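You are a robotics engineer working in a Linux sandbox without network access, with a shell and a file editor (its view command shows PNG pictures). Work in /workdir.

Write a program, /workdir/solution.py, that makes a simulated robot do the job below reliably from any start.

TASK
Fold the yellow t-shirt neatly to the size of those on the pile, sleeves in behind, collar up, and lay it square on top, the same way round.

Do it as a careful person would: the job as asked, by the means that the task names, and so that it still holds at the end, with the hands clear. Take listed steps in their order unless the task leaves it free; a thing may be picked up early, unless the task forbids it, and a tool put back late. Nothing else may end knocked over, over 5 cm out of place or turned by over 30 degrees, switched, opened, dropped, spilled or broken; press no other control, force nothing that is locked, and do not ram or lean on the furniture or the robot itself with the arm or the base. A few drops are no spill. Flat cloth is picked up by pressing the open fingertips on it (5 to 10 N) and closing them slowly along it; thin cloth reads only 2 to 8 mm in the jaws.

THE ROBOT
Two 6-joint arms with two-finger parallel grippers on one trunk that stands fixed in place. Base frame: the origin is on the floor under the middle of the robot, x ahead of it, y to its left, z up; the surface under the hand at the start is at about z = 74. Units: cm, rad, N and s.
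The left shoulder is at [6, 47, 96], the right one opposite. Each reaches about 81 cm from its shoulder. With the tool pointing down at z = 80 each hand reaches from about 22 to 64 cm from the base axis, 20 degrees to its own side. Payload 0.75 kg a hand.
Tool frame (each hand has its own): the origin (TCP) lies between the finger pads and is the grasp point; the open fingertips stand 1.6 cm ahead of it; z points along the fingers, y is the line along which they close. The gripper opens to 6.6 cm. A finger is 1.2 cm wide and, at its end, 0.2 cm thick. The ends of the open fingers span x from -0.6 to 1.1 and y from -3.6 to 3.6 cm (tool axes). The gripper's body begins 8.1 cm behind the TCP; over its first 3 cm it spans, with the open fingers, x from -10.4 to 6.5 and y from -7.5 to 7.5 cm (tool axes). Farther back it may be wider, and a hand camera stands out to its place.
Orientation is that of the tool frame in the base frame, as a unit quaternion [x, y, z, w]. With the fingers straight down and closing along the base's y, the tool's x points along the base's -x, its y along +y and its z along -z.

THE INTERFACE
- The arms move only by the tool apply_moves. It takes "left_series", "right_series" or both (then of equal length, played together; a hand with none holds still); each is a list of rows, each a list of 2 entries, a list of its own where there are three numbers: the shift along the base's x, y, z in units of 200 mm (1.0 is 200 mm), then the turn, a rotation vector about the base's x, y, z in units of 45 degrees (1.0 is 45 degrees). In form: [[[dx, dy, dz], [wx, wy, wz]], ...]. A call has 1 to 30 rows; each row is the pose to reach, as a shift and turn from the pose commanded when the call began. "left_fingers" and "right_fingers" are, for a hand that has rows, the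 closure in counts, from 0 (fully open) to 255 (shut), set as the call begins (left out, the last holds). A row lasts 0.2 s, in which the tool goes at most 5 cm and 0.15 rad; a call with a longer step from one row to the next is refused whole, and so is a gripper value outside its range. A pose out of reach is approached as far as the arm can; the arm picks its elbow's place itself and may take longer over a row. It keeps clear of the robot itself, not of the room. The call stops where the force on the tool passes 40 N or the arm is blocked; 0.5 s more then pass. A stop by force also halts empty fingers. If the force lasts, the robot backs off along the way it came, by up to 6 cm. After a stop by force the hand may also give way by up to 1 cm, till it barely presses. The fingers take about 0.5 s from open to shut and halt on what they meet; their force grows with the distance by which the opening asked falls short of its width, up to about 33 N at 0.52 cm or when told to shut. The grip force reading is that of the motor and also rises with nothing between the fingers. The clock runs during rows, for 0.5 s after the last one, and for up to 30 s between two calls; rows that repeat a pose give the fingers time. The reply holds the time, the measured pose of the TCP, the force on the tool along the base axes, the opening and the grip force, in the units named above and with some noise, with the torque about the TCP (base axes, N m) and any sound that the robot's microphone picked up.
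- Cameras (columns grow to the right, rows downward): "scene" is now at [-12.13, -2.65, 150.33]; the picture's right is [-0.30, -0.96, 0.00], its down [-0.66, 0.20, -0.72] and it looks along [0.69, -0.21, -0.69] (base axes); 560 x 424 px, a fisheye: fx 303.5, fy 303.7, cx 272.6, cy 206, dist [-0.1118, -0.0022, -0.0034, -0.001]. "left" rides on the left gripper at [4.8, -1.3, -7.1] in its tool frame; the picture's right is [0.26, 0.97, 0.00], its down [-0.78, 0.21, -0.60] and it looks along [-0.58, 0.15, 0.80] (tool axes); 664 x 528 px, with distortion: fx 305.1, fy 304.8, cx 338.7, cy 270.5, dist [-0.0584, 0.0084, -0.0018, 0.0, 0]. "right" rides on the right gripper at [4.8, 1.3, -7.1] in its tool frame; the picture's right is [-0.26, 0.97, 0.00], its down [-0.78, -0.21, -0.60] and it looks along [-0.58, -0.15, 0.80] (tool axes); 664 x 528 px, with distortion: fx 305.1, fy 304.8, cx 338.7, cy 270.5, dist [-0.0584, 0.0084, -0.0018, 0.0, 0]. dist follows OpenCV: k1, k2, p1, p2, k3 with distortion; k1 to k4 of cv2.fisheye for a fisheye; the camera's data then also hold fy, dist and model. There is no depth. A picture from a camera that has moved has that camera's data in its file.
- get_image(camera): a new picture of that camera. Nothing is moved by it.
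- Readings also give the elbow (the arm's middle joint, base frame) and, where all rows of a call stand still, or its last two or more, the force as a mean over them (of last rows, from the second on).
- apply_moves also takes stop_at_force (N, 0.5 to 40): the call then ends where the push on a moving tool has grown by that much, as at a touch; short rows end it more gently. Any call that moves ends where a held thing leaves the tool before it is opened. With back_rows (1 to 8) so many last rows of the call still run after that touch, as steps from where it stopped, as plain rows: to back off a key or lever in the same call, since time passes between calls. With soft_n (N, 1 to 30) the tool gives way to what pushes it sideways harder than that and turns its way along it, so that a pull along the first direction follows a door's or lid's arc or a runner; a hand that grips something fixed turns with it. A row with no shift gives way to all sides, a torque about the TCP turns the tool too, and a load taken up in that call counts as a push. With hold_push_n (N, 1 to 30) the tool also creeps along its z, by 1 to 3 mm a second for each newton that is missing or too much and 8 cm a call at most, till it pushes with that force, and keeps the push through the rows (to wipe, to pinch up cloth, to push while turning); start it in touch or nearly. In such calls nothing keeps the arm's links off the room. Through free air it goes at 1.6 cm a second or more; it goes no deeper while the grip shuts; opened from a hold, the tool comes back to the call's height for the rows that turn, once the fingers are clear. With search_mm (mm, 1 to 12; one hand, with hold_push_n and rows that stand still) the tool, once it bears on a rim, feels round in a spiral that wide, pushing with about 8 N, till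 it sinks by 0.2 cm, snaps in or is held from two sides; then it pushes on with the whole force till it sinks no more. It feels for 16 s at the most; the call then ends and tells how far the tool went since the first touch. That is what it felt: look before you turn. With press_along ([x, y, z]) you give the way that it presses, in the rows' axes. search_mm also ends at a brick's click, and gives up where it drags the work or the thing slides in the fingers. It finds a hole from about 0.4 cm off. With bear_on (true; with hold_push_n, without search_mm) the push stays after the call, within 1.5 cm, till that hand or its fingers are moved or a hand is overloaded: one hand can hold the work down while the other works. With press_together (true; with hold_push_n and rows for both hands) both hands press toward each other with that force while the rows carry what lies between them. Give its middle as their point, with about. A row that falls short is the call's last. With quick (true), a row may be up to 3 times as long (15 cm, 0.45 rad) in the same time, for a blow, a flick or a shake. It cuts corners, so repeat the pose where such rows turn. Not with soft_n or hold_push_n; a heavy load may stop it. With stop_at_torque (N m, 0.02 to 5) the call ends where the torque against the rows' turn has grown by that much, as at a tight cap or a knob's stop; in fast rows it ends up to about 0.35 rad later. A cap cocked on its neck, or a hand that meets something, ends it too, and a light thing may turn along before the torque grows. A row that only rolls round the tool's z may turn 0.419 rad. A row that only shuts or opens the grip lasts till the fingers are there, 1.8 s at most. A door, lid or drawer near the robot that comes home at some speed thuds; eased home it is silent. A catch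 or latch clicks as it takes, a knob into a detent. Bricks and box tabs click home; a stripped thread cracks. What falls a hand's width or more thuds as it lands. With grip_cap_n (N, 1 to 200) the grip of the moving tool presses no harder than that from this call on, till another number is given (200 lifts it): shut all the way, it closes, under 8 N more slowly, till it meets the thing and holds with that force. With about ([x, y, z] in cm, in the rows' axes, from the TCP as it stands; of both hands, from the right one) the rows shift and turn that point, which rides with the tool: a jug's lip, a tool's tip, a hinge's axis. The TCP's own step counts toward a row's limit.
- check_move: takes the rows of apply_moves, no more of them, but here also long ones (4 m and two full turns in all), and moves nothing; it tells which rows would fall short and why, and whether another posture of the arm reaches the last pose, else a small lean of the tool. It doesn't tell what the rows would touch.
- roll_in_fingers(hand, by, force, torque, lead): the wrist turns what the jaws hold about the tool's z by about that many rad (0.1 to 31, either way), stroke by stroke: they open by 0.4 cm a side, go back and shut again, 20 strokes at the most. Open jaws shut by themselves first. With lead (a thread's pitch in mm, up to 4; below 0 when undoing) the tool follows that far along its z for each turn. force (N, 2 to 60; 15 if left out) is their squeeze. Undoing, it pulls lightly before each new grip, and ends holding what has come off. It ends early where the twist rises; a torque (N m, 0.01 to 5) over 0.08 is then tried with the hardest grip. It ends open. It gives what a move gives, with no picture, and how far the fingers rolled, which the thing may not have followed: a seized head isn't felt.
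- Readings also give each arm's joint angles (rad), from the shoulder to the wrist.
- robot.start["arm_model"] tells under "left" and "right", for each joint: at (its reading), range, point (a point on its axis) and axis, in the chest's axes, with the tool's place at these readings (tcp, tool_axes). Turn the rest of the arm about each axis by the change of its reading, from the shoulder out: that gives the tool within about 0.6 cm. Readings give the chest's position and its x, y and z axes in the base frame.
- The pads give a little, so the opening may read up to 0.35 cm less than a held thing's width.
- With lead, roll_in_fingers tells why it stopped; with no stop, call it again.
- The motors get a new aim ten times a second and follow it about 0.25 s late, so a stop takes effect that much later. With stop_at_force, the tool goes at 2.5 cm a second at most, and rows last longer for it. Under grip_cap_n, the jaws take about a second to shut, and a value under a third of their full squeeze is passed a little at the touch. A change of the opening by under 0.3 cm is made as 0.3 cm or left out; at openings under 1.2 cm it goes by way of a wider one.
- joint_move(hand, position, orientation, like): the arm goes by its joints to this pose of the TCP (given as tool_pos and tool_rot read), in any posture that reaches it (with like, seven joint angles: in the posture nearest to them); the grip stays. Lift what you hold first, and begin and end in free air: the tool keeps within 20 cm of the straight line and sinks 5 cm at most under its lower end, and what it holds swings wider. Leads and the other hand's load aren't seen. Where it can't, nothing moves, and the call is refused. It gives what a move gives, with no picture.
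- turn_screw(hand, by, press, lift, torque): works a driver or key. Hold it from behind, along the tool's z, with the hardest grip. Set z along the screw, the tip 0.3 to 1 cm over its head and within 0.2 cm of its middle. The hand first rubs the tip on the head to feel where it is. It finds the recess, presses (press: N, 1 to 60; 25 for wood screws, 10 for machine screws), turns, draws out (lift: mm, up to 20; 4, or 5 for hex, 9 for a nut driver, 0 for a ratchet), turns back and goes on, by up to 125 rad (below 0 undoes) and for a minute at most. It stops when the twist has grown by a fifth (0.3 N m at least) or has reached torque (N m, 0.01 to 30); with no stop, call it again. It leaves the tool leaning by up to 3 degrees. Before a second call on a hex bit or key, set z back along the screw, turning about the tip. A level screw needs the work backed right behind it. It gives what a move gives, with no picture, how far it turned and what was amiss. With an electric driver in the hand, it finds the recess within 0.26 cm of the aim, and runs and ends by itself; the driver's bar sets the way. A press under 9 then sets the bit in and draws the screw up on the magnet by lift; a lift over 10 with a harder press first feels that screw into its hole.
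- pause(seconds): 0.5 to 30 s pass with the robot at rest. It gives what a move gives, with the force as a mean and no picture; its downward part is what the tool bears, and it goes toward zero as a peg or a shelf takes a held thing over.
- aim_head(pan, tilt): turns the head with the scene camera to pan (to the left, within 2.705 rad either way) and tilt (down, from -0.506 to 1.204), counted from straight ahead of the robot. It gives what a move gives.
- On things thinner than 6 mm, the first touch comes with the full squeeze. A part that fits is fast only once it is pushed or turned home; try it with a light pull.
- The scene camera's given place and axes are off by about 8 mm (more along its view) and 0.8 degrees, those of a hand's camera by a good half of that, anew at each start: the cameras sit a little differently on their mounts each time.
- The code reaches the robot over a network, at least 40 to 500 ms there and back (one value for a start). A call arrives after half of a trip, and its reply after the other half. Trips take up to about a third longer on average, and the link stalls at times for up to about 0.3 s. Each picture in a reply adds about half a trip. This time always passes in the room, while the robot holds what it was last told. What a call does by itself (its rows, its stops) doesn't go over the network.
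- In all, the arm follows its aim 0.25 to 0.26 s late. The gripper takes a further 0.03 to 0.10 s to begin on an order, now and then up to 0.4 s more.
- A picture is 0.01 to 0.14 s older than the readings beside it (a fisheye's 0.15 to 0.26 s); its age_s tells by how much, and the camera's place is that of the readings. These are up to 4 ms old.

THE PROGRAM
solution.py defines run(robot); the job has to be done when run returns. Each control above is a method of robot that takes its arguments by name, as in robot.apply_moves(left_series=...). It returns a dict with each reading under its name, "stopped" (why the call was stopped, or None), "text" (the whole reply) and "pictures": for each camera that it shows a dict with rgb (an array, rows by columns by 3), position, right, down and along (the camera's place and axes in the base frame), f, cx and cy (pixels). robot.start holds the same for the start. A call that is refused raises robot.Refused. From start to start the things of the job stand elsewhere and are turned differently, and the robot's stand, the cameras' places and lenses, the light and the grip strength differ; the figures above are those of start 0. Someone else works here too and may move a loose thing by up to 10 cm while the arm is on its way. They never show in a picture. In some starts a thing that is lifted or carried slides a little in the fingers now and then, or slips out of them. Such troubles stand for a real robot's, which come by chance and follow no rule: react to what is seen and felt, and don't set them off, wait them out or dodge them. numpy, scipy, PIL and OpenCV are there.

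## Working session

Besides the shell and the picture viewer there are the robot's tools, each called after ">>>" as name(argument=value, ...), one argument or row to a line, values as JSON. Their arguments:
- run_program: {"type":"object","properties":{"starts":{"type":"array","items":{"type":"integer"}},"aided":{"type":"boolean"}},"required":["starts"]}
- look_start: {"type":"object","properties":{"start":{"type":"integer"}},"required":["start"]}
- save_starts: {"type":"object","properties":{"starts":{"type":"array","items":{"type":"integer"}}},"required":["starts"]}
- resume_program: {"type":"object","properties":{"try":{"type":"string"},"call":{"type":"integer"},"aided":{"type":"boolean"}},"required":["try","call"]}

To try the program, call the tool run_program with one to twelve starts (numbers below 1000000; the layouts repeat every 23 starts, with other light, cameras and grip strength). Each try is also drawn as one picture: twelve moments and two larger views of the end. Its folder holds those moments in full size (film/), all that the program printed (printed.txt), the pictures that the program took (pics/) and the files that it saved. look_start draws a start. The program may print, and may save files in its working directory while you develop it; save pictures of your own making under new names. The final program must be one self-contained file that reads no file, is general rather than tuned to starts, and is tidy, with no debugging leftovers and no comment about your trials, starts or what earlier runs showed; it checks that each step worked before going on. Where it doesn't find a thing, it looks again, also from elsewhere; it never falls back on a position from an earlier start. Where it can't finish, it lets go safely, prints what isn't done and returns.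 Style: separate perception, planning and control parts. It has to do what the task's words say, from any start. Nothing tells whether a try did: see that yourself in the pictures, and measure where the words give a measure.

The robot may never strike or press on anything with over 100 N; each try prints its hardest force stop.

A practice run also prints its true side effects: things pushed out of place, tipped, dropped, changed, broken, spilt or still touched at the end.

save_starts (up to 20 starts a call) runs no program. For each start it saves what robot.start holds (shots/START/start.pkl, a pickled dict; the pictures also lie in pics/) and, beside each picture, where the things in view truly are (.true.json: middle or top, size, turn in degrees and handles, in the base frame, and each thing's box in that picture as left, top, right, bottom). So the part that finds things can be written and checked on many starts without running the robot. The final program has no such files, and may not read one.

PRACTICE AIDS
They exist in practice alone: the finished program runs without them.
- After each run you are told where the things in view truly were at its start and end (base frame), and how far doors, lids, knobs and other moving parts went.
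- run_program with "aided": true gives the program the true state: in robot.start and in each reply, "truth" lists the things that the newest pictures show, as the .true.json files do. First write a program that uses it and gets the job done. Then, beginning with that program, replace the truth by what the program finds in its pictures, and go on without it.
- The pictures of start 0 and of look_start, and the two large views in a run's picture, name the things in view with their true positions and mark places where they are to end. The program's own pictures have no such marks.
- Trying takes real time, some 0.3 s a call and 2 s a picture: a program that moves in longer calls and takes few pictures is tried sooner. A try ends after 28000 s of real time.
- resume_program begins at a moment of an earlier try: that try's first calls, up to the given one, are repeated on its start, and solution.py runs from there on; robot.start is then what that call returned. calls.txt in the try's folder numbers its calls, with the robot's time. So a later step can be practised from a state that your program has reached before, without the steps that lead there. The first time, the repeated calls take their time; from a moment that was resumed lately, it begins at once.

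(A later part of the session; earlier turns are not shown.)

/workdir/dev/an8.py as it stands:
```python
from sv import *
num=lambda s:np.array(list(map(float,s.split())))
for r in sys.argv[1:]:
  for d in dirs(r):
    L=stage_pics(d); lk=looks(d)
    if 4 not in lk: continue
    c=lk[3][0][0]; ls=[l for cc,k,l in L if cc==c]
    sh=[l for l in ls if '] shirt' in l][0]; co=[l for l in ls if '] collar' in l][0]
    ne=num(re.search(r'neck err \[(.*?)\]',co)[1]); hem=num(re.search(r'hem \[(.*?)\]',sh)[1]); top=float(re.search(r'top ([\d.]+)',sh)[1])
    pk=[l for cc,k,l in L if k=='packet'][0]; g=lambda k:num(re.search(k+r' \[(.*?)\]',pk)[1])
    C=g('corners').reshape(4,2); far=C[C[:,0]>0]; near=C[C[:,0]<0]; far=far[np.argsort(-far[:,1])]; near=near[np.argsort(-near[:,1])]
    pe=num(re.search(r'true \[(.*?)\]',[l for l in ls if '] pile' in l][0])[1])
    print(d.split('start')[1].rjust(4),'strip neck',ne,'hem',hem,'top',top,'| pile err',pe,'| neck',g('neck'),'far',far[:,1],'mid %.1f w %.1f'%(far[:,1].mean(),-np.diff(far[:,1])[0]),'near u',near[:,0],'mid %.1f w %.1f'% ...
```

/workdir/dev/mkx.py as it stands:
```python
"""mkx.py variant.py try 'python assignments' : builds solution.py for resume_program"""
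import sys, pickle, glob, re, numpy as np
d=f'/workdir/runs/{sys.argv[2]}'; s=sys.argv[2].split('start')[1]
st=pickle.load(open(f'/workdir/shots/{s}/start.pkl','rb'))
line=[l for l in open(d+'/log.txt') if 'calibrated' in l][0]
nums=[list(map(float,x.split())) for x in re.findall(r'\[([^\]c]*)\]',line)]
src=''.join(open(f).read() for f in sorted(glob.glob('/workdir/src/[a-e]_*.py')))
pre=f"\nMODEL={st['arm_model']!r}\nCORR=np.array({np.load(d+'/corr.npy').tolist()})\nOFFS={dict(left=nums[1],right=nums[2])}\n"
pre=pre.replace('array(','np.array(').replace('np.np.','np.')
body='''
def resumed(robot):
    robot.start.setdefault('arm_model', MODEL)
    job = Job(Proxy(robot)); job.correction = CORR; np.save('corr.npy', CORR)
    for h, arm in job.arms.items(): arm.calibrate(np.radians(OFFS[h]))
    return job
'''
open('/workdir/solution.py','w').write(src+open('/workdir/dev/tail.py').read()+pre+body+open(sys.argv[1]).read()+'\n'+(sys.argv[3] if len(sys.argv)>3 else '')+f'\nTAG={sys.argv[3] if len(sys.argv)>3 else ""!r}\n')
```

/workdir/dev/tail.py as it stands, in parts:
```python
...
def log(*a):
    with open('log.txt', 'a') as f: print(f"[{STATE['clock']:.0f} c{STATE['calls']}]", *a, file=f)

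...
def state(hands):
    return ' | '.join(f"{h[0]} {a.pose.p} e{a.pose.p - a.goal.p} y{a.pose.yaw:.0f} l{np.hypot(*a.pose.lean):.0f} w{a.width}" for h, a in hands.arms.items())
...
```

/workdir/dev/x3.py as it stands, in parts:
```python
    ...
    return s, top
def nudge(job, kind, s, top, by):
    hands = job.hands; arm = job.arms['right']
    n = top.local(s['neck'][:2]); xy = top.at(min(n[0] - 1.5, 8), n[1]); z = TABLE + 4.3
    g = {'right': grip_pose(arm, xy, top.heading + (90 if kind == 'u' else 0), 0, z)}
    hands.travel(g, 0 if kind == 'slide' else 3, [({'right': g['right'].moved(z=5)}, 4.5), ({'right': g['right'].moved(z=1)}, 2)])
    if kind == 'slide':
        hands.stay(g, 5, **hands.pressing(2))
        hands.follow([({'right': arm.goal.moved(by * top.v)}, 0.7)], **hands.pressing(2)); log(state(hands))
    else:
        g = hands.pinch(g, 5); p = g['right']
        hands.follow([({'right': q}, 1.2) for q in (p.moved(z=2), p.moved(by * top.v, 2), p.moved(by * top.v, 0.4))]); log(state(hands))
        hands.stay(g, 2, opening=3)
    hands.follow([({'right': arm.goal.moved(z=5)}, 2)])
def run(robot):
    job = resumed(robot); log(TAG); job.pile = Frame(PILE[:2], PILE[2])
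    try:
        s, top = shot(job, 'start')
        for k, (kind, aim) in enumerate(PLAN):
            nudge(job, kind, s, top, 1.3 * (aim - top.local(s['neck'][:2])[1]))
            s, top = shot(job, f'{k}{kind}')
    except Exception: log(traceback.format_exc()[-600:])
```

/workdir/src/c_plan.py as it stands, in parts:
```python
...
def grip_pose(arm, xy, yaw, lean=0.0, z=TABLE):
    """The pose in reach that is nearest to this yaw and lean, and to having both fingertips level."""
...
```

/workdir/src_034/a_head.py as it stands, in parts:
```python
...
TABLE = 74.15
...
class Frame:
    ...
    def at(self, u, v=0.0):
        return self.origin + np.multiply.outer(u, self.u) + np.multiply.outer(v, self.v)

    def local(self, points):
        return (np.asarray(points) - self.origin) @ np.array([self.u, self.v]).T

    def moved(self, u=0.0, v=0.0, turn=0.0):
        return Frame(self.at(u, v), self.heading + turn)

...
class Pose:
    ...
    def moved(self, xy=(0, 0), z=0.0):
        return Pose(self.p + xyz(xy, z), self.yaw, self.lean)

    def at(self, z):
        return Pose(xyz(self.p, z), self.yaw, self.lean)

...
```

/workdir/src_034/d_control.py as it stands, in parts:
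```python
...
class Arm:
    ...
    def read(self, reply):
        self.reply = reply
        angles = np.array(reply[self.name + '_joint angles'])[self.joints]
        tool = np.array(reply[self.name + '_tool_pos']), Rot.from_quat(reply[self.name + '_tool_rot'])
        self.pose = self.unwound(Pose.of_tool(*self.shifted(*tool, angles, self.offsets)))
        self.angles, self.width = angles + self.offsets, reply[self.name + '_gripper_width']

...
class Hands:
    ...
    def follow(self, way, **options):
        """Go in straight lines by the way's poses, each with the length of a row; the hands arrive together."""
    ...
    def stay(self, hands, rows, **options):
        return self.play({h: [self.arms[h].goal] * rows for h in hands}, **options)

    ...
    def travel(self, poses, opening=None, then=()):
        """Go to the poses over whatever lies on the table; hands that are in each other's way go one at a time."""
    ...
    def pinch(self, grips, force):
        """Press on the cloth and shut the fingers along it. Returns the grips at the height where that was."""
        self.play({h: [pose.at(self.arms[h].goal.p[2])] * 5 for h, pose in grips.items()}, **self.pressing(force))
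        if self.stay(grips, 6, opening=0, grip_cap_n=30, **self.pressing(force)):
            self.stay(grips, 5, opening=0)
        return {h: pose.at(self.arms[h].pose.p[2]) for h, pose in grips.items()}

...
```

View /workdir/m.png

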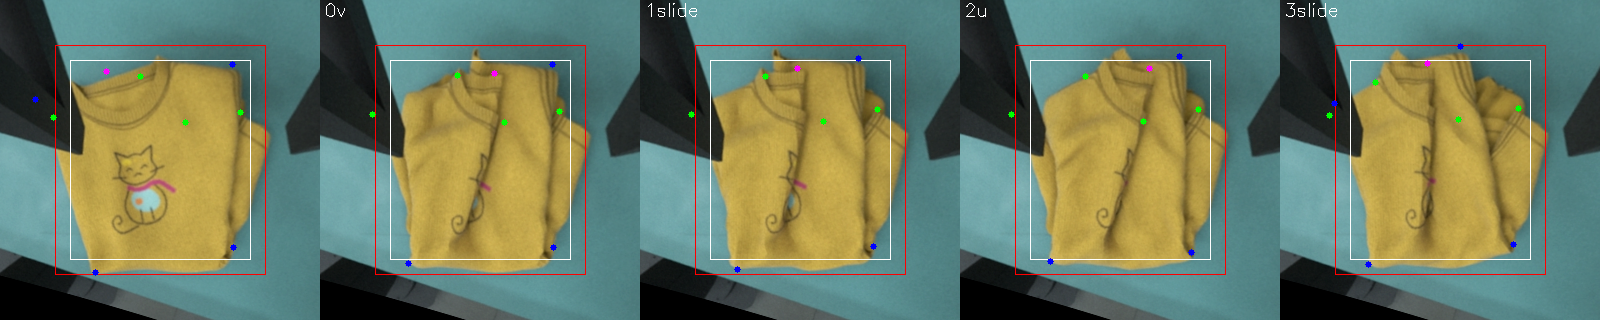

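```bash
cd /workdir; python dev/an8.py 028 032 2>&1 | cut -c1-230; grep -E "collar|shirt \(" runs/028_start5/log.txt | cut -c1-150
```

```text
   1 strip neck [0.6 0.7] hem [-37.9   2.  -36.7  -1.7] top 76.7 | pile err [ 0.2  0.  -1. ] | neck [10.2  1.5] far [10.6 -7.5] mid 1.5 w 18.1 near u [ -9.2 -10.1] mid 0.1 w 14.4 hem [ 7.4  4.4  4.3 -6.6]
   5 strip neck [-0.1 -1. ] hem [-38.4   0.8 -37.7  -0.3] top 76.9 | pile err [ 0.  -0.2 -0.4] | neck [9.9 1. ] far [10.6 -8.3] mid 1.1 w 18.9 near u [-8.8 -8.6] mid 0.1 w 17.2 hem [ 7.1  2.8  6.3 -7.1]
   7 strip neck [0.1 0.2] hem [-37.2  -0.1 -37.    1.1] top 76.4 | pile err [-0.  -0.3 -1.1] | neck [10.2  0.8] far [ 9.8 -8.6] mid 0.6 w 18.4 near u [-9.  -9.8] mid 0.7 w 12.2 hem [ 7.5  2.6  5.1 -1.3]
   8 strip neck [0.3 0.4] hem [-37.2   3.3 -36.5  -2.5] top 77.1 | pile err [-0.1  0.4 -1.2] | neck [10.5  1.9] far [10.9 -7.9] mid 1.5 w 18.8 near u [-6.9 -8.2] mid 0.3 w 14.6 hem [ 8.1 -0.1  5.5 -6.2]
   9 strip neck [ 0.3 -0.5] hem [-39.1   4.7 -38.3  -3.1] top 76.9 | pile err [ 0.4 -0.4  0.8] | neck [10.3  2. ] far [10.2 -9.1] mid 0.5 w 19.3 near u [-9.4 -9.6] mid 0.5 w 14.5 hem [ 7.3  4.5  4.7 -6.4]
  11 strip neck [ 0.1 -0.4] hem [-37.9   0.8 -38.1  -0.9] top 76.5 | pile err [ 0.  -0.1 -1.5] | neck [10.2 -1.1] far [  8.7 -10.4] mid -0.9 w 19.1 near u [-8.4 -9.3] mid 0.1 w 15.3 hem [ 7.1  5.9  6.1 -3.5]
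  14 strip neck [0.7 0.4] hem [-35.6   2.1 -37.6  -2.2] top 76.6 | pile err [ 0.2 -0.4 -0.4] | neck [10.4 -0.2] far [  8.2 -10.2] mid -1.0 w 18.4 near u [-9.  -9.8] mid 0.4 w 12.9 hem [ 4.6  1.4  3.8 -4.6]
  21 strip neck [ 0.2 -0.8] hem [-38.1   4.8 -37.4  -6.5] top 77.3 | pile err [-0.1 -0.3 -0.9] | neck [10.3  0.3] far [ 10.  -10.1] mid -0.0 w 20.1 near u [-10.   -8.7] mid 0.8 w 15.5 hem [ 4.2  7.6  6.3 -4.5]
  22 strip neck [-0.2  0.5] hem [-35.7   2.  -36.3  -1.8] top 76.9 | pile err [ 0.4  0.  -0.3] | neck [9.9 2.3] far [11.9 -8.2] mid 1.9 w 20.1 near u [-10.   -9.8] mid -0.2 w 14.5 hem [ 6.2  1.5  5.2 -4.2]
  44 strip neck [ 0.3 -0.4] hem [-37.7   1.7 -36.9  -4.7] top 77.0 | pile err [ 0.3 -0.3 -0.6] | neck [9.6 0.3] far [10.5 -8.9] mid 0.8 w 19.4 near u [-9.2 -8.9] mid 0.1 w 15.8 hem [ 5.5  3.   5.3 -3.2]
  67 strip neck [-0.4 -0.4] hem [-37.2   3.9 -35.4 -12.5] top 78.0 | pile err [-0.2 -0.2  0.3] | neck [4.2 0.6] far [  5.4 -11.4] mid -3.0 w 16.8 near u [-9.  -8.9] mid 0.3 w 15.7 hem [10.2  4.6  8.3 -9.7]
  90 strip neck [ 0.5 -1.2] hem [-37.5   2.1 -36.7  -2.4] top 77.4 | pile err [ 0.2 -0.3  0. ] | neck [10.3 -0.3] far [10.2 -9. ] mid 0.6 w 19.2 near u [ -9.7 -10.7] mid 1.1 w 15.7 hem [ 1.   9.5  0.2 -1.2]
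   0 strip neck [-0.2  1.4] hem [-38.6   2.7 -35.8  -2.5] top 76.3 | pile err [ 0.1 -0.5 -0.2] | neck [8.8 5.4] far [12.4 -7.2] mid 2.6 w 19.6 near u [-11.3  -8.8] mid -0.5 w 13.9 hem [ 4.3 10.6  4.8 -8. ]
   2 strip neck [0.3 1.2] hem [-36.3   1.6 -36.5  -4.2] top 76.9 | pile err [ 0.2 -0.1 -0.4] | neck [10.1  1.1] far [10.1 -7.6] mid 1.2 w 17.7 near u [ -9.2 -10.4] mid 0.4 w 13.4 hem [ 0.9  4.5  3.8 -5.5]
   3 strip neck [0.1 0.4] hem [-38.4   1.2 -37.5  -2. ] top 76.6 | pile err [ 0.1 -0.6 -0.2] | neck [10.3  0.5] far [ 9.1 -9.7] mid -0.3 w 18.8 near u [-9.4 -9.7] mid 1.2 w 12.6 hem [ 7.1  5.4  4.8 -3.6]
   5 strip neck [-0.1  0.9] hem [-38.3   0.8 -37.3   0.8] top 76.9 | pile err [-0.2 -0.4  0.4] | neck [8.9 1.8] far [ 9.8 -9.6] mid 0.1 w 19.4 near u [-10.6 -10.1] mid -0.4 w 12.0 hem [ 6.9  4.8  5.  -5.8]
  10 strip neck [-2.9  0.5] hem [-37.4  -0.6 -36.8  -0.5] top 77.0 | pile err [ 0.  -0.1 -0.2] | neck [6.8 0.4] far [ 8.3 -7.8] mid 0.3 w 16.1 near u [-10.8  -9.3] mid -0.7 w 13.4 hem [ 8.2  7.5  9.  -5. ]
  12 strip neck [-0.5 -0.7] hem [-37.7   0.4 -37.2   1.9] top 76.5 | pile err [-0.4 -0.2 -0.1] | neck [ 7.  -3.2] far [  7.9 -10.3] mid -1.2 w 18.2 near u [-10.6 -11.3] mid -0.1 w 13.1 hem [ 6.3  4.1  5.6 -1.3]
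  13 strip neck [0.2 0.8] hem [-38.1   1.9 -37.3  -0.6] top 76.4 | pile err [ 0.2 -0.3 -0.5] | neck [9.4 2.6] far [11.7 -9.8] mid 0.9 w 21.5 near u [-10.3  -9.4] mid -0.0 w 15.5 hem [ 4.6  3.1  4.9 -5.6]
  15 strip neck [-5.3  0.8] hem [-37.7  -3.9 -35.4  -4.6] top 79.8 | pile err [0.1 0.1 0.6] | neck [6.2 2.6] far [10.7 -8.4] mid 1.1 w 19.1 near u [-10.6  -6. ] mid -1.3 w 15.7 hem [ 5.2 -1.7  6.6 -9.3]
  17 strip neck [-2.6  0.1] hem [-37.2  -0.1 -36.5  -2.9] top 76.9 | pile err [0.3 0.2 0.1] | neck [6.4 0.3] far [ 6.8 -9.7] mid -1.4 w 16.5 near u [-10.1  -9.6] mid -0.5 w 15.1 hem [ 9.2  5.4  8.2 -5.8]
  20 strip neck [-0.6  1.1] hem [-37.7   0.  -36.2  -0.4] top 76.4 | pile err [-2.5 12.7 22.6] | neck [  6.2 -13.8] far [ -6.6 -23.6] mid -15.1 w 17.0 near u [ -8.7 -15. ] mid -8.2 w 12.4 hem [  5.3 -10.9  -0.  -18. ]
  21 strip neck [0.5 0. ] hem [-37.4  -1.2 -38.2   0.1] top 76.5 | pile err [ 0.  -0.4 -0.8] | neck [ 9.7 -0.1] far [ 10.4 -10.2] mid 0.1 w 20.6 near u [-10.3  -9.6] mid 0.0 w 13.0 hem [ 5.9  4.8  5.3 -3.2]
[19 c13] shirt (64.6,9.0,-0) neck err [-0.3 -0. ] top 74.8 hem [-39.4 -15.3 -39.5  14.9]
[49 c24] shirt (33.9,24.0,132) neck err [0.2 1.1] top 76.4 hem [-38.   14.8 -37.8 -13.9]
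[49 c24] collar (33.3,24.1,133) neck err [-0.2  0.7]
[84 c44] shirt (33.2,23.4,134) neck err [-0.1  2.3] top 76.8 hem [-38.   15.2 -37.8 -11.7]
[84 c44] collar (32.2,22.6,139) neck err [-0.2  1.1]
[120 c57] shirt (61.7,19.4,14) neck err [-0.7  0.5] top 78.3 hem [-38.2   1.  -39.  -12.9]
[203 c98] shirt (63.4,15.9,8) neck err [-0.4 -0.1] top 76.9 hem [-38.4   0.8 -37.7  -0.3]
[203 c98] collar (63.0,16.8,10) neck err [-0.1 -1. ]
```

```bash
cd /workdir; ls -lt dev | head -70 | awk '{print $5,$8,$9}' | tr '\n' ';'; echo; ls runs | sed 's/_start.*//' | uniq -c | tr '\n' ' '; echo; for f in z1 z2 z3 z4; do echo "== $f"; head -c 1500 dev/$f.py; done
```

```text
  ;403 20:09 cu2.py;1704 20:00 x3.py;555 19:58 pw2.py;1170 19:58 t6.py;793 19:58 pu.py;821 19:58 dr.py;2368 19:57 ft2.py;710 19:57 ft.py;3246 19:30 dry.py;1663 19:30 w10.py;1317 19:30 watch.py;6802 19:30 tail.py;302 19:10 t5.py;3430 19:10 x2.py;3019 19:10 edge.py;635 19:09 t4.py;1441 18:04 w9.py;1034 18:03 t3.py;276 18:00 g1.py;1036 17:55 an8.py;1384 16:57 x1.py;1124 16:57 mkx.py;2239 16:52 sv.py;1943 16:51 cu.py;1498 16:16 w8.py;872 16:11 z3.py;831 16:11 z4.py;894 16:10 z2.py;496 16:08 z1.py;1176 16:08 an7.py;1532 15:32 w7.py;706 15:30 pw.py;780 15:27 lay.py;3584 14:55 w6.py;309 14:09 w5.py;736 14:06 w4.py;268 13:33 w3.py;812 13:33 v9.py;1431 13:33 st.py;2159 13:29 v8.py;1822 13:29 v7.py;882 13:28 v6.py;1281 13:26 w2.py;1082 13:24 corr019.pkl;2141 13:24 v5.py;187 12:57 w1.py;481 12:57 mk2.py;1070 12:56 vt.py;838 12:54 v4.py;44512 12:50 calib.pkl;2143 12:49 v3.py;975 12:47 v2.py;530 12:47 v1.py;9005 12:30 e9.py;9646 12:30 ctl.py;2582 12:27 p1.py;503 12:09 cmp.py;1627 12:00 t2.py;768 11:47 t1.py;3435 11:47 head8.py;7112 11:23 e8.py;596 11:21 om.py;6704 11:11 e7.py;5336 10:55 e6.py;1254 10:55 ops.py;988 10:51 e5.py;2747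 10:45 e4.py;363 10:45 mk.py;1556 10:42 an3b.py;
      1 002       1 004       3 005       3 006       6 009       1 010       9 011      12 012      12 013       1 014       1 015       1 016       1 017      12 018      12 019       8 020      12 021       1 022       1 023      12 024      12 026      12 027      12 028       1 029       1 030       1 031      12 032       1 033      12 034       1 035 
== z1
from st import *
ims=[]
for s in (21,44,90,6):
    d=f'/workdir/runs/026_start{s}'; L=stage_pics(d)
    pin=[l for c,k,l in L if k=='pinch'][1]; P=np.array([list(map(float,m.split()))[:2] for m in re.findall(r'[lr] \[([^\]]*)\] e',pin)])
    ims.append(draw(view_of(d,after_lay(d,1)),[(P,(0,0,255))],box=(18,70,-16,42),s=1.9,text=str(s)))
for s in (21,44,90,6):
    d=f'/workdir/runs/026_start{s}'
    ims.append(draw(view_of(d,after_lay(d,2)),box=(18,70,-22,36),s=1.9,text=str(s)))
sheet(ims,4)
== z2
from st import *
def spot(view,frame):
    near=(np.linalg.norm(view.xy-frame.at(-15),axis=-1)<10)&(view.depth>1.5)
    pale=cv2.GaussianBlur(view.rgb[...,2]/(view.rgb[...,0]+1),(0,0),1.5)
    base=np.median(pale[near]); top=pale[near].max()
    m=near&(pale>(base+top)/2)
    return view.xy[m].mean(0),base,top,m.sum()*CELL**2
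for run in ('021','024','026'):
  for d in dirs(run):
    out=[]
    L=[l for c,k,l in stage_pics(d) if k=='shirt']
    for k in (1,2,3):
        f=after_lay(d,k)
        if not f or len(L)<=k: continue
        m=re.search(r'shirt \(([^)]*)\) neck err \[([^\]]*)\]',L[k]); x,y,h=map(float,m[1].split(',')); e=list(map(float,m[2].split()))
        fr=Frame((x,y),h); p,b,t,a=spot(view_of(d,f),fr); neck=fr.at(e[0]-0.7,e[1])
        out.append(f'{fr.local(p)} d={np.linalg.norm(p-neck):.1f} {b:.2f} {t:.2f} {a:.0f}')
    print(run,d.split('start')[1],' | '.join(out))
== z3
from st import *
E=[]
for run in ('021','024','026'):
  for d in dirs(run):
    L=[l for c,k,l in stage_pics(d) if k=='shirt']; out=[]
    for k in (1,2,3):
        f=after_lay(d,k)
        if not f or len(L)<=k: continue
        m=re.search(r'shirt \(([^)]*)\) neck err \[([^\]]*)\]',L[k]); x,y,h=map(float,m[1].split(',')); e=list(map(float,m[2].split()))
        fr=Frame((x,y),h); neck=fr.at(e[0]-0.7,e[1]); v=view_of(d,f)
        try: t0=time.time(); top=find_collar(v,fr)
        except Trouble as t: out.append(str(t)); continue
        n=top.moved(-.7).local(neck); E.append((k,*e,*n))
        if np.abs(n).max()>0.9: out.append(f'{k}: old {e} new {n.round(1)} {wrap(top.heading-h):.0f}')
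    if out: print(run,d.split('start')[1],' | '.join(out))
E=np.array(E); print(time.time()-t0)
for k in (1,2,3): print(k,np.median(E[E[:,0]==k,1:],0),E[E[:,0]==k,1:].std(0))
== z4
from st import *
acc=[];ims=[]
U,V=np.meshgrid(np.arange(4,-20,-0.1),np.arange(14,-14,-0.1),indexing='ij')
for run in ('021','024','026'):
  for d in dirs(run):
    f=after_lay(d,1)
    if not f or (run,d.split('start')[1])==('024','13'): continue
    v=view_of(d,f); top=find_collar_end(v,135+np.arange(-30,31,6))
    im=v.sample(v.rgb[...,0],top.at(U,V)); im/=np.median(im[60:,60:220])
    if run=='026' and d.split('start')[1] in('75','136'): ims.append(im)
    else: acc.append(im)
ims=[np.mean(acc,0)]+ims
out=[]
for im in ims:
    im=cv2.cvtColor(cv2.resize(((im-0.55)*500).clip(0,255).astype(np.uint8),None,fx=2,fy=2),cv2.COLOR_GRAY2BGR)
    for u in range(0,-20,-2):
        for vv in range(-12,13,2): cv2.circle(im,(int((14-vv)*20),int((4-u)*20)),1,(0,0,255) if u and vv else (255,0,0),-1)
    out.append(im)
sheet(out,3)
```

```bash
cd /workdir; grep -il "drag\|zed\|z_fold\|zfold" dev/*.py; for f in e4 e5 e6 e7 e8 e9 w3 w4 w5 w6 w7 w8 x1; do echo "== $f: $(grep -E '^(def|class) ' dev/$f.py | sed 's/(.*//;s/def //;s/class //' | tr '\n' ' ')"; done; cat dev/w6.py; cat dev/x1.py
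```

```text
dev/x1.py
== e4: run 
== e5: short run 
== e6: probe tuck run 
== e7: grip_pose pinch turned release tuck aside run 
== e8: grip_pose pinch turned release tuck aside run job 
== e9: grip_pose pinch turned release tuck aside run pair look job 
== w3: variant 
== w4: variant run 
== w5: variant 
== w6: variant across grips_across plan_half_fold plan_n5 do 
== w7: variant close_up do 
== w8: variant close_up 
== x1: way carry run 
USE_TRUTH = True
def variant(v):
    return dict(MODE='RRRRZZZZYYYY'[v], CREASE_AT_HEM=(5.5, 6.2, 7, 6.2, 8, 8, 7.3, 7.3, 8.3, 8.3, 8.3, 7.5)[v], CREASE_AT_COLLAR=(9, 8.8, 8.6, 9.3, 8.5, 8.5, 8.7, 8.7, 8.6, 8.6, 8.6, 8.8)[v],
                LIFT=(0, 0, 0, 0, 15, 13, 15, 17, 15, 16.5, 15, 16.5)[v], N5=((3.2, 4.5), (4, 5.5), (2.2, 4.5), (3.2, 3.5))[v % 4])
LEAN2 = 35
def across(frame, z, half):
    return {h: Pose(xyz(frame.at(0, SIDE[h] * half), TABLE + z), frame.heading - SIDE[h] * 90, -SIDE[h] * LEAN2 * frame.v) for h in HANDS}
def grips_across(arms, frame, half, z):
    return {h: grip_pose(arms[h], frame.at(0, SIDE[h] * half), frame.heading - SIDE[h] * 90, LEAN2, TABLE + z) for h in HANDS}
hanging_half_fold = plan_half_fold
def plan_half_fold(arms, strip, pile):
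    if MODE == 'R': return hanging_half_fold(arms, strip, pile)
    g = HALF_FOLD_GRIP; middle = strip.moved(-HALF_FOLD - (0.5 if MODE == 'Y' else 0)); grips = grips_across(arms, middle, g, 0.3); g += 0.1
    if MODE == 'Z':
        last = pile.moved(FOLDED[0, 0] + FOLD_BEYOND_GRIP); first = pile.moved(17)
        way = [(across(middle.moved(1), 3, g), 2), (across(middle.moved(8), LIFT, g), 2.2), (across(first.moved(0, 12, 15), LIFT, g), 2.2), (across(first.moved(0, -1), LIFT, g), 2),
               (across(pile.moved(11), LIFT - 1, g), 1.8), (across(pile.moved(1), PILE_HEIGHT + 4, g), 1.8), (across(last, PILE_HEIGHT + 2.2, g), 1.8)]
        return grips, way, last.moved(turn=180)
    back = min(17.5, (middle.origin[0] - 28.3) / middle.u[0])
    last = middle.moved(-back)
    way = [(across(middle.moved(1.5), 3, g), 2), (across(middle.moved(9), LIFT, g), 2.2), (across(middle.moved(0), LIFT, g), 2), (across(last.moved(7), LIFT - 5, g), 1.8), (across(last, 2.0, g), 1.8)]
    STATE['packet'] = last.moved(HALF_FOLD - 1.5)
    return grips, way, last.moved(turn=180)
def plan_n5(arms, view, pile):
    p = STATE['packet']
    left, right = side_edges(view, p, -15, -4); p = p.moved(0, (left - right) / 2)
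    end = np.mean([view.edge(p.at(-8, s * np.array([5.5, 6, 6.5])), p.u) for s in (1, -1)]) - 8
    s, _ = true_things(); log('on table: end', end, 'fold', view.edge(p.at(-8, np.array([-4., 0, 4])), -p.u) + 8, 'neck', p.local(s['neck'][:2]), 'hem', p.local(np.array(s['own_corners'])[:2, :2]).ravel(), 'corners', p.local(np.array(s['corners'])[:, :2]).ravel(), s['top_z'])
    line = p.moved(end - N5[0]); g = 6.0; grips = grips_across(arms, line, g, 0.8); g += 0.1
    last = pile.moved(9.0 - N5[0] + 0.5); free = 19.5 - N5[0] + 1; first = last.moved(-free + 0.5)
    way = [(across(line.moved(-1), 3.5, g), 2), (across(line.moved(-8), free + 2, g), 2.5), (across(first.moved(3, 16), PILE_HEIGHT + free + 2, g), 2.5), (across(first, PILE_HEIGHT + free + 1.5, g), 2),
           (across(first.moved(1.5), PILE_HEIGHT + free - 2, g), 1.5), (across(first.moved(free / 2), PILE_HEIGHT + free / 2, g), 1.8), (across(last, PILE_HEIGHT + 2.2, g), 1.8)]
    return grips, way, last
def do(self):
    self.calibrate()
    heading = self.fold_second_side(self.fold_first_side(self.turn_over()))
    home = self.see_pile(self.look(heading - 90, self.pile.heading + 90))
    self.slide_pile(Frame((36, -17.6), 0), np.array([2, 1.5, 10]))
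    self.lay_on_pile(heading)
    if MODE == 'Y':
        self.fold((heading - 90, heading + 90), lambda camera, view: plan_n5(self.arms, TopView(camera, TABLE + 1.5), self.see_pile(camera)) if not STATE.update(v=0) else 0, N5[1])
    self.pile_level += 0.7
    self.pile_outline = outline_about(TopView(self.look(-60, 0), self.pile_level), self.pile)
Job.do = do
PICS = False; PITCH = 0; APART = 0.1; DRAG = 0; SHORT = 0
def way(self, grips):
    aside = {h: self.middle.local(grips[h].p[:2])[1] + APART * SIDE[h] for h in HANDS}
    first, free = self.last.moved(HALF_FOLD - 0.5 - SHORT), PILE_HEIGHT + HALF_FOLD + 2
    def hands(frame, z, pitch=0):
        return {h: Pose(xyz(frame.at(0, aside[h]), TABLE + z), frame.heading - SIDE[h] * 90, -SIDE[h] * self.LEAN * frame.v + pitch * frame.u) for h in HANDS}
    return [(hands(self.middle, 3), 2), (hands(self.middle, free - PILE_HEIGHT), 2.5), (hands(first.moved(0, 16), free), 2.5),
            (hands(first, free, PITCH), 2), (hands(first.moved(-1), free - 4, PITCH), 1.5),
            (hands(first.moved(-9.5), PILE_HEIGHT + 9.5, PITCH), 1.8), (hands(self.last, PILE_HEIGHT + 2.2, PITCH / 2), 1.8)]
OntoPile.way = way
old_carry = Hands.carry
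def carry(self, way):
    if PICS:
        for part in (way[:1], way[1:3], way[3:4], way[4:5]):
            self.follow(part)
            for c in ('scene', 'left', 'right'): self.robot.get_image(camera=c)
        way = way[5:]
    old_carry(self, way)
Hands.carry = carry
def run(robot):
    job = resumed(robot); log(TAG); job.pile = Frame((35.5, -16.8), -6)
    try:
        job.lay_on_pile(11)
        outline_about(TopView(job.look(-60, -6), TABLE + 4), job.pile)
        close_up(job)
    except Exception: log(traceback.format_exc()[-600:])
```

```bash
cd /workdir; grep -l "'MODE': '[ZY]'" runs/*/log.txt | tr '\n' ' '; echo; for f in $(grep -l "'MODE': '[ZY]'" runs/*/log.txt); do head -1 $f | cut -c1-120; grep -E "packet|on table|Trace|Trouble" $f | cut -c1-220; done; cat dev/mont.py
```

```text
runs/026_start113/log.txt runs/026_start121/log.txt runs/026_start136/log.txt runs/026_start52/log.txt runs/026_start67/log.txt runs/026_start75/log.txt runs/026_start90/log.txt runs/026_start98/log.txt 
[0 c0] variant 9 {'MODE': 'Y', 'CREASE_AT_HEM': 8.3, 'CREASE_AT_COLLAR': 8.6, 'LIFT': 16.5, 'N5': (4, 5.5)}
[165 c83] Traceback  f(*a, **k); after(r, *a, **k); return r
    raise Trouble('the shirt does not lie as it should')
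<run_path>.Trouble: the shirt does not lie as it should
[0 c0] variant 10 {'MODE': 'Y', 'CREASE_AT_HEM': 8.3, 'CREASE_AT_COLLAR': 8.6, 'LIFT': 15, 'N5': (2.2, 4.5)}
[142 c73] on table: end -1.3999999999999995 fold 21.0 neck [-1.3  0.8] hem [-6.5  7.4 -5.  -7.3] corners [ -2.8   9.2 -20.6   7.3 -19.7  -7.8  -1.9  -9.6] 77.5
[166 c83] packet neck [8.5 2.1] centre [-2.9  2.5] corners [  5.4  11.  -16.3  13.1  -3.9 -13.3  11.   -3.3] hem [-13.6  15.5   1.8   9.5] top 82.3 pile moved [ 0.1 -0.2 -0.9]
[0 c0] variant 11 {'MODE': 'Y', 'CREASE_AT_HEM': 7.5, 'CREASE_AT_COLLAR': 8.8, 'LIFT': 16.5, 'N5': (3.2, 3.5)}
[179 c79] on table: end -1.8999999999999995 fold 21.9 neck [-1.3  3.5] hem [-6.1  8.2 -7.1 -9.3] corners [ -7.1  10.7 -20.8   6.8 -21.3  -7.5  -2.6  -8.7] 78.0
[206 c89] packet neck [4.7 3.2] centre [-4.5  3.7] corners [-12.5  15.7 -15.6   7.8   6.5  -8.3   7.5   7.7] hem [-14.9  12.    1.1   9.3] top 81.9 pile moved [ 0.1 -0.4 -0.1]
[0 c0] variant 4 {'MODE': 'Z', 'CREASE_AT_HEM': 8, 'CREASE_AT_COLLAR': 8.5, 'LIFT': 15, 'N5': (3.2, 4.5)}
[145 c73] packet neck [12.7 -1.2] centre [ 5.  -0.3] corners [ 13.7   9.   -2.4   8.4  -5.7  -6.4   8.9 -12.2] hem [ 14.4   6.1   9.4 -11.3] top 81.0 pile moved [-6.8 -0.7 12.6]
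[0 c0] variant 5 {'MODE': 'Z', 'CREASE_AT_HEM': 8, 'CREASE_AT_COLLAR': 8.5, 'LIFT': 13, 'N5': (4, 5.5)}
[70 c32] Traceback  ({stopped or "a hand is empty"})')
<run_path>.Trouble: the shirt was not carried all the way (stopped in row 4 (right hand): the held thing left the tool; the commanded pose is now the measured one)
[0 c0] variant 6 {'MODE': 'Z', 'CREASE_AT_HEM': 7.3, 'CREASE_AT_COLLAR': 8.7, 'LIFT': 15, 'N5': (2.2, 4.5)}
[128 c63] Traceback  f(*a, **k); after(r, *a, **k); return r
    raise Trouble('the shirt does not lie as it should')
<run_path>.Trouble: the shirt does not lie as it should
[0 c0] variant 7 {'MODE': 'Z', 'CREASE_AT_HEM': 7.3, 'CREASE_AT_COLLAR': 8.7, 'LIFT': 17, 'N5': (3.2, 3.5)}
[123 c63] Traceback  f(*a, **k); after(r, *a, **k); return r
    raise Trouble('the shirt does not lie as it should')
<run_path>.Trouble: the shirt does not lie as it should
[0 c0] variant 8 {'MODE': 'Y', 'CREASE_AT_HEM': 8.3, 'CREASE_AT_COLLAR': 8.6, 'LIFT': 15, 'N5': (3.2, 4.5)}
[162 c72] on table: end -1.5 fold 21.4 neck [-1.1  0. ] hem [ -4.2   6.7  -6.4 -10.4] corners [ -3.2  11.3 -19.9   9.6 -19.3  -8.5  -2.1  -9.8] 77.7
[188 c82] packet neck [7.8 1. ] centre [-0.5  2.8] corners [  8.9   9.7 -10.3  11.   -9.2  -2.4   9.4  -9.6] hem [ 5.9  6.3 -4.5 10.1] top 84.3 pile moved [ 0.1 -0.1  0. ]
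import sys, cv2, numpy as np, glob, os
def mont(files, out, cols=3, w=560):
    ims=[]
    for f in files:
        im=cv2.imread(f); h=int(w*0.795)
        s=min(w/im.shape[1],h/im.shape[0]); im=cv2.resize(im,None,fx=s,fy=s,interpolation=cv2.INTER_AREA)
        c=np.zeros((h,w,3),np.uint8); c[:im.shape[0],:im.shape[1]]=im
        cv2.putText(c,os.path.basename(f)[:-4],(5,18),0,0.6,(0,0,255),2); ims.append(c)
    while len(ims)%cols: ims.append(np.zeros_like(ims[0]))
    cv2.imwrite(out,np.vstack([np.hstack(ims[i:i+cols]) for i in range(0,len(ims),cols)]))
if __name__=='__main__':
    mont(sys.argv[3:], '/workdir/m.png', int(sys.argv[1]), int(sys.argv[2]))
```

```bash
cd /workdir; ls runs | head -42 | tr '\n' ' '; echo; cat dev/e2.py | head -60; echo ....; cat dev/e4.py; echo ....; cat dev/e5.py; echo ....; cat dev/ops.py
```

```text
002_start1 004_start6 005_start21 005_start6 005_start9 006_start29 006_start52 006_start75 009_start107 009_start130 009_start15 009_start38 009_start61 009_start84 010_start15 011_start0 011_start10 011_start15 011_start18 011_start29 011_start38 011_start5 011_start61 011_start84 012_start121 012_start144 012_start167 012_start190 012_start213 012_start236 012_start259 012_start29 012_start52 012_start6 012_start75 012_start98 013_start121 013_start144 013_start167 013_start190 013_start213 013_start236 
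def run(robot):
    b = Bot(robot); t = time.time()
    key = round(robot.start['left_tool_pos'][0])
    robot.aim_head(pan=0.0, tilt=0.9)
    x0, y0 = 25.1, 4.0
    P = lambda u, v: np.array([x0 + u, y0 + v])
    if key == 32:   # slide
        c0, c1 = P(20, 0), np.array([44, 8.])
        off = {'left': np.array([7, 9.]), 'right': np.array([-8, -9.])}
        def pose(h, s, z):
            a = np.radians(90 * s); R = np.array([[np.cos(a), -np.sin(a)], [np.sin(a), np.cos(a)]])
            return np.array([*(c0 + (c1 - c0) * s + R @ off[h]), z]), ori(-45 + 90 * s)
        b.go({h: pose(h, 0, 82) for h in off}); b.go({h: pose(h, 0, 78) for h in off}); b.show('above')
        settle(b, {h: pose(h, 0, 77) for h in off})
        b.go({h: b.cmd[h] for h in off}, extra=4, hold_push_n=4); b.show('press')
        for s0 in (0, 0.5):
            z = {h: b.cmd[h][0][2] for h in off}
            b.call({h: [pose(h, s0 + k / 24, z[h]) for k in range(1, 13)] for h in off}, hold_push_n=4); b.show('slide')
            truth(b, b.pic('scene')); b.pic('left'); b.pic('right')
        release(b, list(off), 6.6)
        park(b)
    elif key == 39:  # one hand after the other
        h = 'left'
        pinch(b, {h: (P(28.5, 20.8), ori(-27), 3.5, (0, 0))})
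        e = P(28.5, 18 - 20.8); arc(b, {h: (e, reach_ori(h, [*e, 77], -10), 9)}); release(b, [h])
        truth(b, b.pic('scene'))
        pinch(b, {h: (P(2, 14.0), ori(0), 3.5, (0, -1.2))})
        arc(b, {h: (P(2, 4), ori(0, 25, 90), 4)}, n=10); release(b, [h])
        park(b)
    else:  # two hands
        l, r = P(28.5, 20.8), P(2.5, 14)
        pinch(b, {'left': (l, ori(-27), 3.5, (0, -1.0)), 'right': (r, reach_flat('right', [*r, 76], 80), 3.0, (0, 0))})
        e, f = P(28.5, 18 - 20.8), P(2.5, 4)
        arc(b, {'left': (e, reach_ori('left', [*e, 77], -10), 9), 'right': (f, reach_ori('right', [*f, 77], 80), 4)})
        release(b, ['left', 'right'])
        park(b)
    print(time.time() - t)
....
def run(robot):
    b = Rig(robot); v = key(robot, KEYS); print('variant', v)
    robot.aim_head(pan=0.0, tilt=0.9)
    x0, y0 = 20.1, -1.0
    P = lambda u, w, z=TABLE: np.array([x0 + u, y0 + w, z])
    for s, far, near in ((1, 'left', 'right'), (-1, 'right', 'left')):
        if v < 3:   # under
            op = (3.5, 5.0, 2.5)[v]
            pinch(b, {far: b.reachable(far, P(33.5, 9 * s), 0, along=0), near: Pose(P(3, 9 * s), attitude(0, (-10, 0)))}, op)
            Hf, Hn = ((14, 8), (15, 11), (14, 8))[v]
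            f = lambda k, dz=0, out=0: b.reachable(far, P(33.5, s * (9 - Hf * k + out), TABLE + Hf * k + dz), 0, along=None)
            n = lambda k, dz=0, out=0: Pose(P(3, s * (9 - Hn * k + out), TABLE + Hn * k + dz), attitude(0, (-10, 0)))
            b.through({far: [f(0.1, 1), f(0.5, 1), f(1, 1)], near: [n(0.1, 1), n(0.5, 1), n(1, 1)]}, step=2); b.show('up')
            b.pic('scene'); b.pic(near)
            b.through({far: [f(0.5, 0, 1), f(0, 0.8, 0)], near: [n(0.5, 0, 1), n(0, 0.8, 0)]}, step=1.5); b.show('down')
            b.pic(far); b.pic(near)
            b.play({h: [b.arm[h].goal] * 1 for h in HANDS}, width={h: 3 for h in HANDS})
            b.through({h: [b.arm[h].goal.moved(0, s * 1.0, 0), b.arm[h].goal.moved(0, s * 2, 6)] for h in HANDS}, step=2)
            b.pic(far); b.pic(near)
        else:       # over
            op = (2.5, 3.5, 2.5)[v - 3]
            sl = np.array((26.8, 18.6) if v < 5 else (29.0, 19.5)); hem = np.array((3, 15.1 - op / 2 - 0.4))
            pinch(b, {far: b.reachable(far, P(sl[0], s * sl[1]), -27 * s, along=-27 * s), near: b.reachable(near, P(hem[0], s * hem[1]), s * 80, (0, 0), along=s * 80)}, op)
            ways = {}
            for h, g, yaw in ((far, sl, None), (near, hem, None)):
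                d = g[1] - 9 - op / 4; ways[h] = []
                for a in np.linspace(0, np.pi, 9)[1:]:
                    k = a / np.pi
                    p = P(g[0], s * (9 + (g[1] - 9) * np.cos(a)), TABLE + 0.9 * d * np.sin(a) + 1.2 * min(1, 3 * k))
                    ways[h].append(b.reachable(h, p, -27 * s * (1 - 2 * k), (0, s * 20 * k)) if h == far else b.reachable(h, p, s * 80, (0, s * 35 * k)))
            b.through({h: w[:4] for h, w in ways.items()}, step=2.5); b.show('mid'); b.pic('scene'); b.pic(near)
            b.through({h: w[4:] for h, w in ways.items()}, step=2.5); b.show('end'); b.pic(far); b.pic(near)
            b.play({h: [b.arm[h].goal] * 1 for h in HANDS}, width={h: 2 for h in HANDS})
            b.through({h: [b.arm[h].goal.moved(0, -s * 2.5, 0.5), b.arm[h].goal.moved(0, -s * 3, 6)] for h in HANDS}, step=2)
            b.pic(far); b.pic(near)
        park(b)
    b.through({'left': [Pose([30, 3, 100], attitude(0, (-15, 0)))]}); b.pic('left')
....
def short(t): return ' | '.join(l for l in t.split('\n') if not l.startswith(('left_', 'right_', 'chest', 'head', 'left joints', 'right joints')))
def run(robot):
    b = Rig(robot)
    x0, y0 = 20.1, -1.0
    P = lambda u, w, z=TABLE: np.array([x0 + u, y0 + w, z])
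    poses = {'left': b.reachable('left', P(33.5, 9), 0, along=0), 'right': Pose(P(3, 9), attitude(0, (-10, 0)))}
    orig = robot.apply_moves
    def spy(**k):
        c = robot.check_move(**{a: v for a, v in k.items() if 'series' in a}); print('CHECK', {a: v for a, v in c.items() if a != 'pictures'})
        r = orig(**k); print(len(k['left_series']), short(r['text']), [a for a in r if not a.startswith(('left_', 'right_'))]); return r
    class W: apply_moves = staticmethod(spy)
    b.robot = W
    b.through({h: [p.at(96), p.at(80), p.at(77)] for h, p in poses.items()}, step=[4.5, 4.5, 2.5], width={h: 3.5 for h in HANDS}); b.show('above')
    b.through({h: [p.at(77)] for h, p in poses.items()}); b.show('above')
....


def pinch(b, poses, opening=5, force=7, pics=True, level=TABLE):
    hs = list(poses)
    b.through({h: [b.arm[h].goal.at(max(82, b.arm[h].goal.p[2])), p.at(level + 8), p.at(level + 0.6)] for h, p in poses.items()}, step=[4.5, 4.5, 2.5], width={h: opening for h in hs}); b.show('above', hs)
    b.play({h: [poses[h].at(b.arm[h].goal.p[2])] * 5 for h in hs}, hold_push_n=force); b.show('press', hs)
    b.play({h: [b.arm[h].goal] * 6 for h in hs}, width={h: 0 for h in hs}, hold_push_n=force, grip_cap_n=30); b.show('closed', hs)
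    if pics:
        for h in hs: b.pic(h)


def park(b, pic=True):
    b.through({h: [b.arm[h].goal.at(max(84, b.arm[h].goal.p[2])), Pose([32, s * 36, 98], attitude(-s * 20))] for h, s in (('left', 1), ('right', -1))}, width={h: FULL for h in HANDS})
    if pic: b.pic('scene')


def key(robot, table):
    pan = robot.start['head pan, tilt']
    return min(table, key=lambda e: abs(e[0] - pan[0]) + abs(e[1] - pan[1]))[2]


def truth(robot):
    t = robot.get_image(camera='scene')['truth']
    shirt = [x for x in t if x['name'] == 'yellow t-shirt'][0]
    pile = max([x for x in t if x['name'] != 'yellow t-shirt'], key=lambda x: x['centre'][2])
    return shirt, pile


def xyz(p, z): return np.array([p[0], p[1], z])
```

```bash
cd /workdir; for d in runs/009_*; do echo $d $(head -1 $d/printed.txt) $(ls $d/pics/*.png | wc -l); done; python - <<'E'
import glob,cv2,numpy as np
ims=[]
for d in sorted(glob.glob('runs/009_*')):
    v=int(open(d+'/printed.txt').readline().split()[1])
    fs=sorted(glob.glob(d+'/pics/*scene.png'))[1:]
    if v>=3 or v==0:
        row=[cv2.resize(cv2.imread(f)[110:350,130:420],None,fx=1.05,fy=1.05) for f in fs[:4]]
        while len(row)<4: row.append(np.zeros_like(row[0]))
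        cv2.putText(row[0],str(v),(5,20),0,0.7,(255,255,255),2); ims.append(np.hstack(row))
cv2.imwrite('m.png',np.vstack(ims))
E
```

```text
runs/009_start107 variant 4 22
runs/009_start130 variant 5 22
runs/009_start15 variant 0 22
runs/009_start38 variant 1 22
runs/009_start61 variant 2 22
runs/009_start84 variant 3 22
```

View /workdir/m.png

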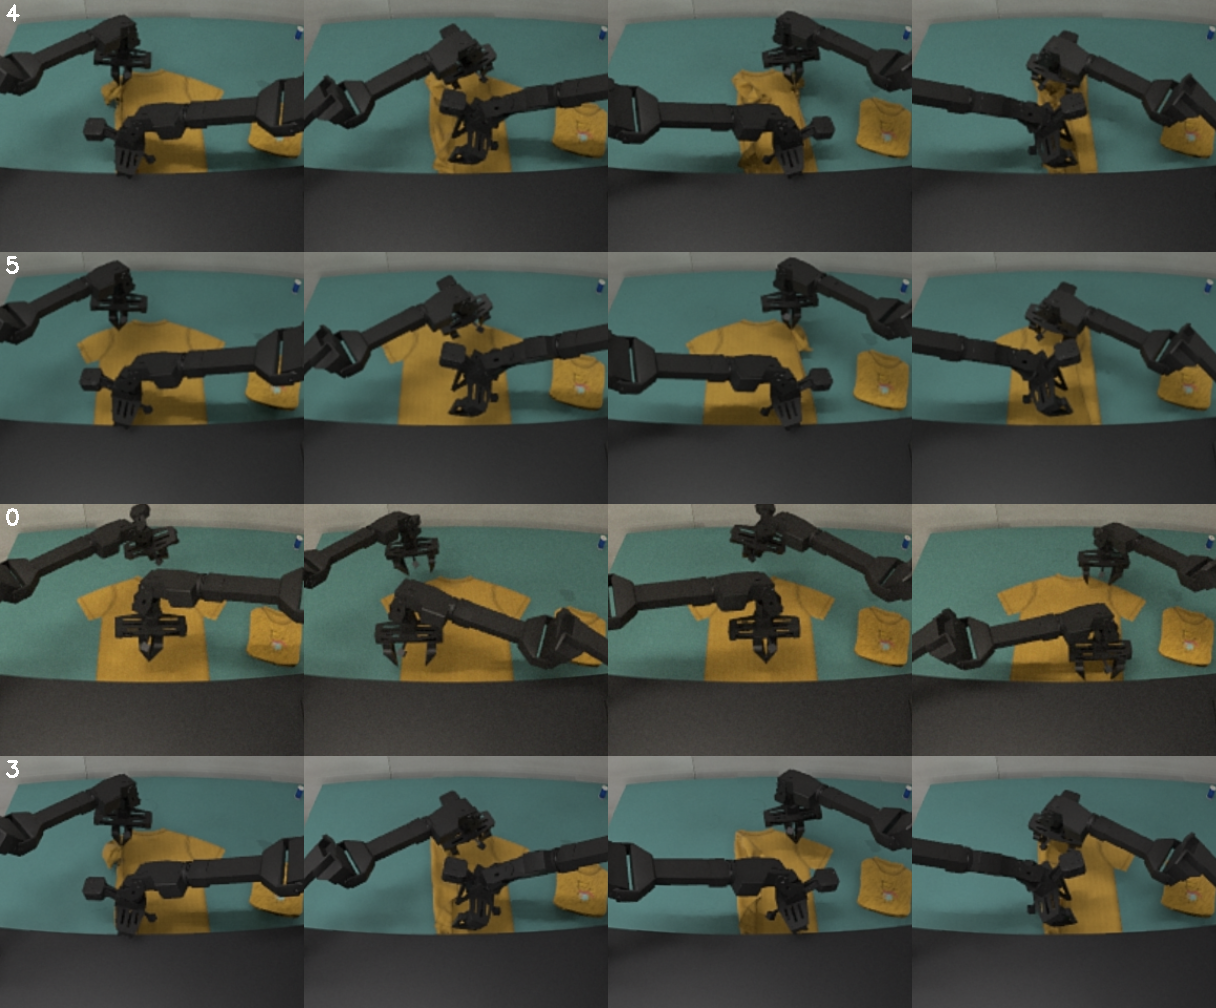

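```bash
cd /workdir; python - <<'E'
s=open('dev/x3.py').read()
a=s.index('def nudge'); b=s.index('def run')
s=s[:a]+'''def nudge(job, kind, s, top, by):
    hands = job.hands; arm = job.arms['right']; side = np.sign(by)
    n = top.local(s['neck'][:2]); xy = top.at(6.3, np.clip(n[1] + side * 7.3, -6.8, 6.8)); z = TABLE + 5
    g = {'right': grip_pose(arm, xy, top.heading + (90 if kind == 'u' else 0), 0, z)}
    hands.travel(g, OPENING, [({'right': g['right'].moved(z=5)}, 4.5), ({'right': g['right'].moved(z=1)}, 2)])
    g = hands.pinch(g, FORCE); p = g['right']
    hands.follow([({'right': q}, 1.2) for q in (p.moved(z=1.5), p.moved(0.3 * by * top.v, LIFT), p.moved(by * top.v, 1.2))]); log(state(hands))
    hands.stay(g, 2, opening=2.5)
    hands.follow([({'right': arm.goal.moved(side * top.v, 5)}, 2)])
'''+s[b:].replace('1.3 * (aim','1.1 * (aim')
open('dev/x3.py','w').write(s)
E
python dev/mkx.py dev/x3.py 032_start0 "PILE=(41.5,-19.8,16); OPENING,FORCE,LIFT=3,4,4; PLAN=[('v',0),('v',2.5),('v',0)]"; python -c "import solution"
```

```text
(no output)
```

>>> resume_program(
  try="032_start0",
  call=102,
  aided=true,
)

```text
start 0: the program ran to its end; ended at 282 s after 34 calls; force stops 0; side effects: hw pile was pushed out of place; picture: runs/036_start0/film.png
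truly, at the start (base frame, cm): yellow t-shirt middle [50.6, -11.0, 74.2], its own corners (two of the hem, then the upper outer ends) [[30.1, -26.1, 74.2], [30.1, 4.1, 74.3], [60.7, 12.0, 74.3], [60.7, -34.0, 74.3]], the middle of its top edge [68.6, -11.0, 74.2], 100% lying open; folded yellow t-shirt middle [45.3, -44.9, 77.0], turned -90.0 degrees; folded yellow t-shirt middle [45.9, -45.5, 75.0], turned -93.0 degrees
truly, at the end (base frame, cm): yellow t-shirt middle [41.5, -21.0, 79.2], its own corners (two of the hem, then the upper outer ends) [[43.0, -8.5, 76.2], [48.6, -26.8, 78.5], [49.4, -15.7, 78.2], [46.2, -21.2, 78.4]], the middle of its top edge [52.1, -18.8, 77.9], 32% lying open; folded yellow t-shirt middle [41.8, -20.2, 77.0], turned -74.0 degrees; folded yellow t-shirt middle [42.5, -20.1, 75.0], turned -76.0 degrees
```

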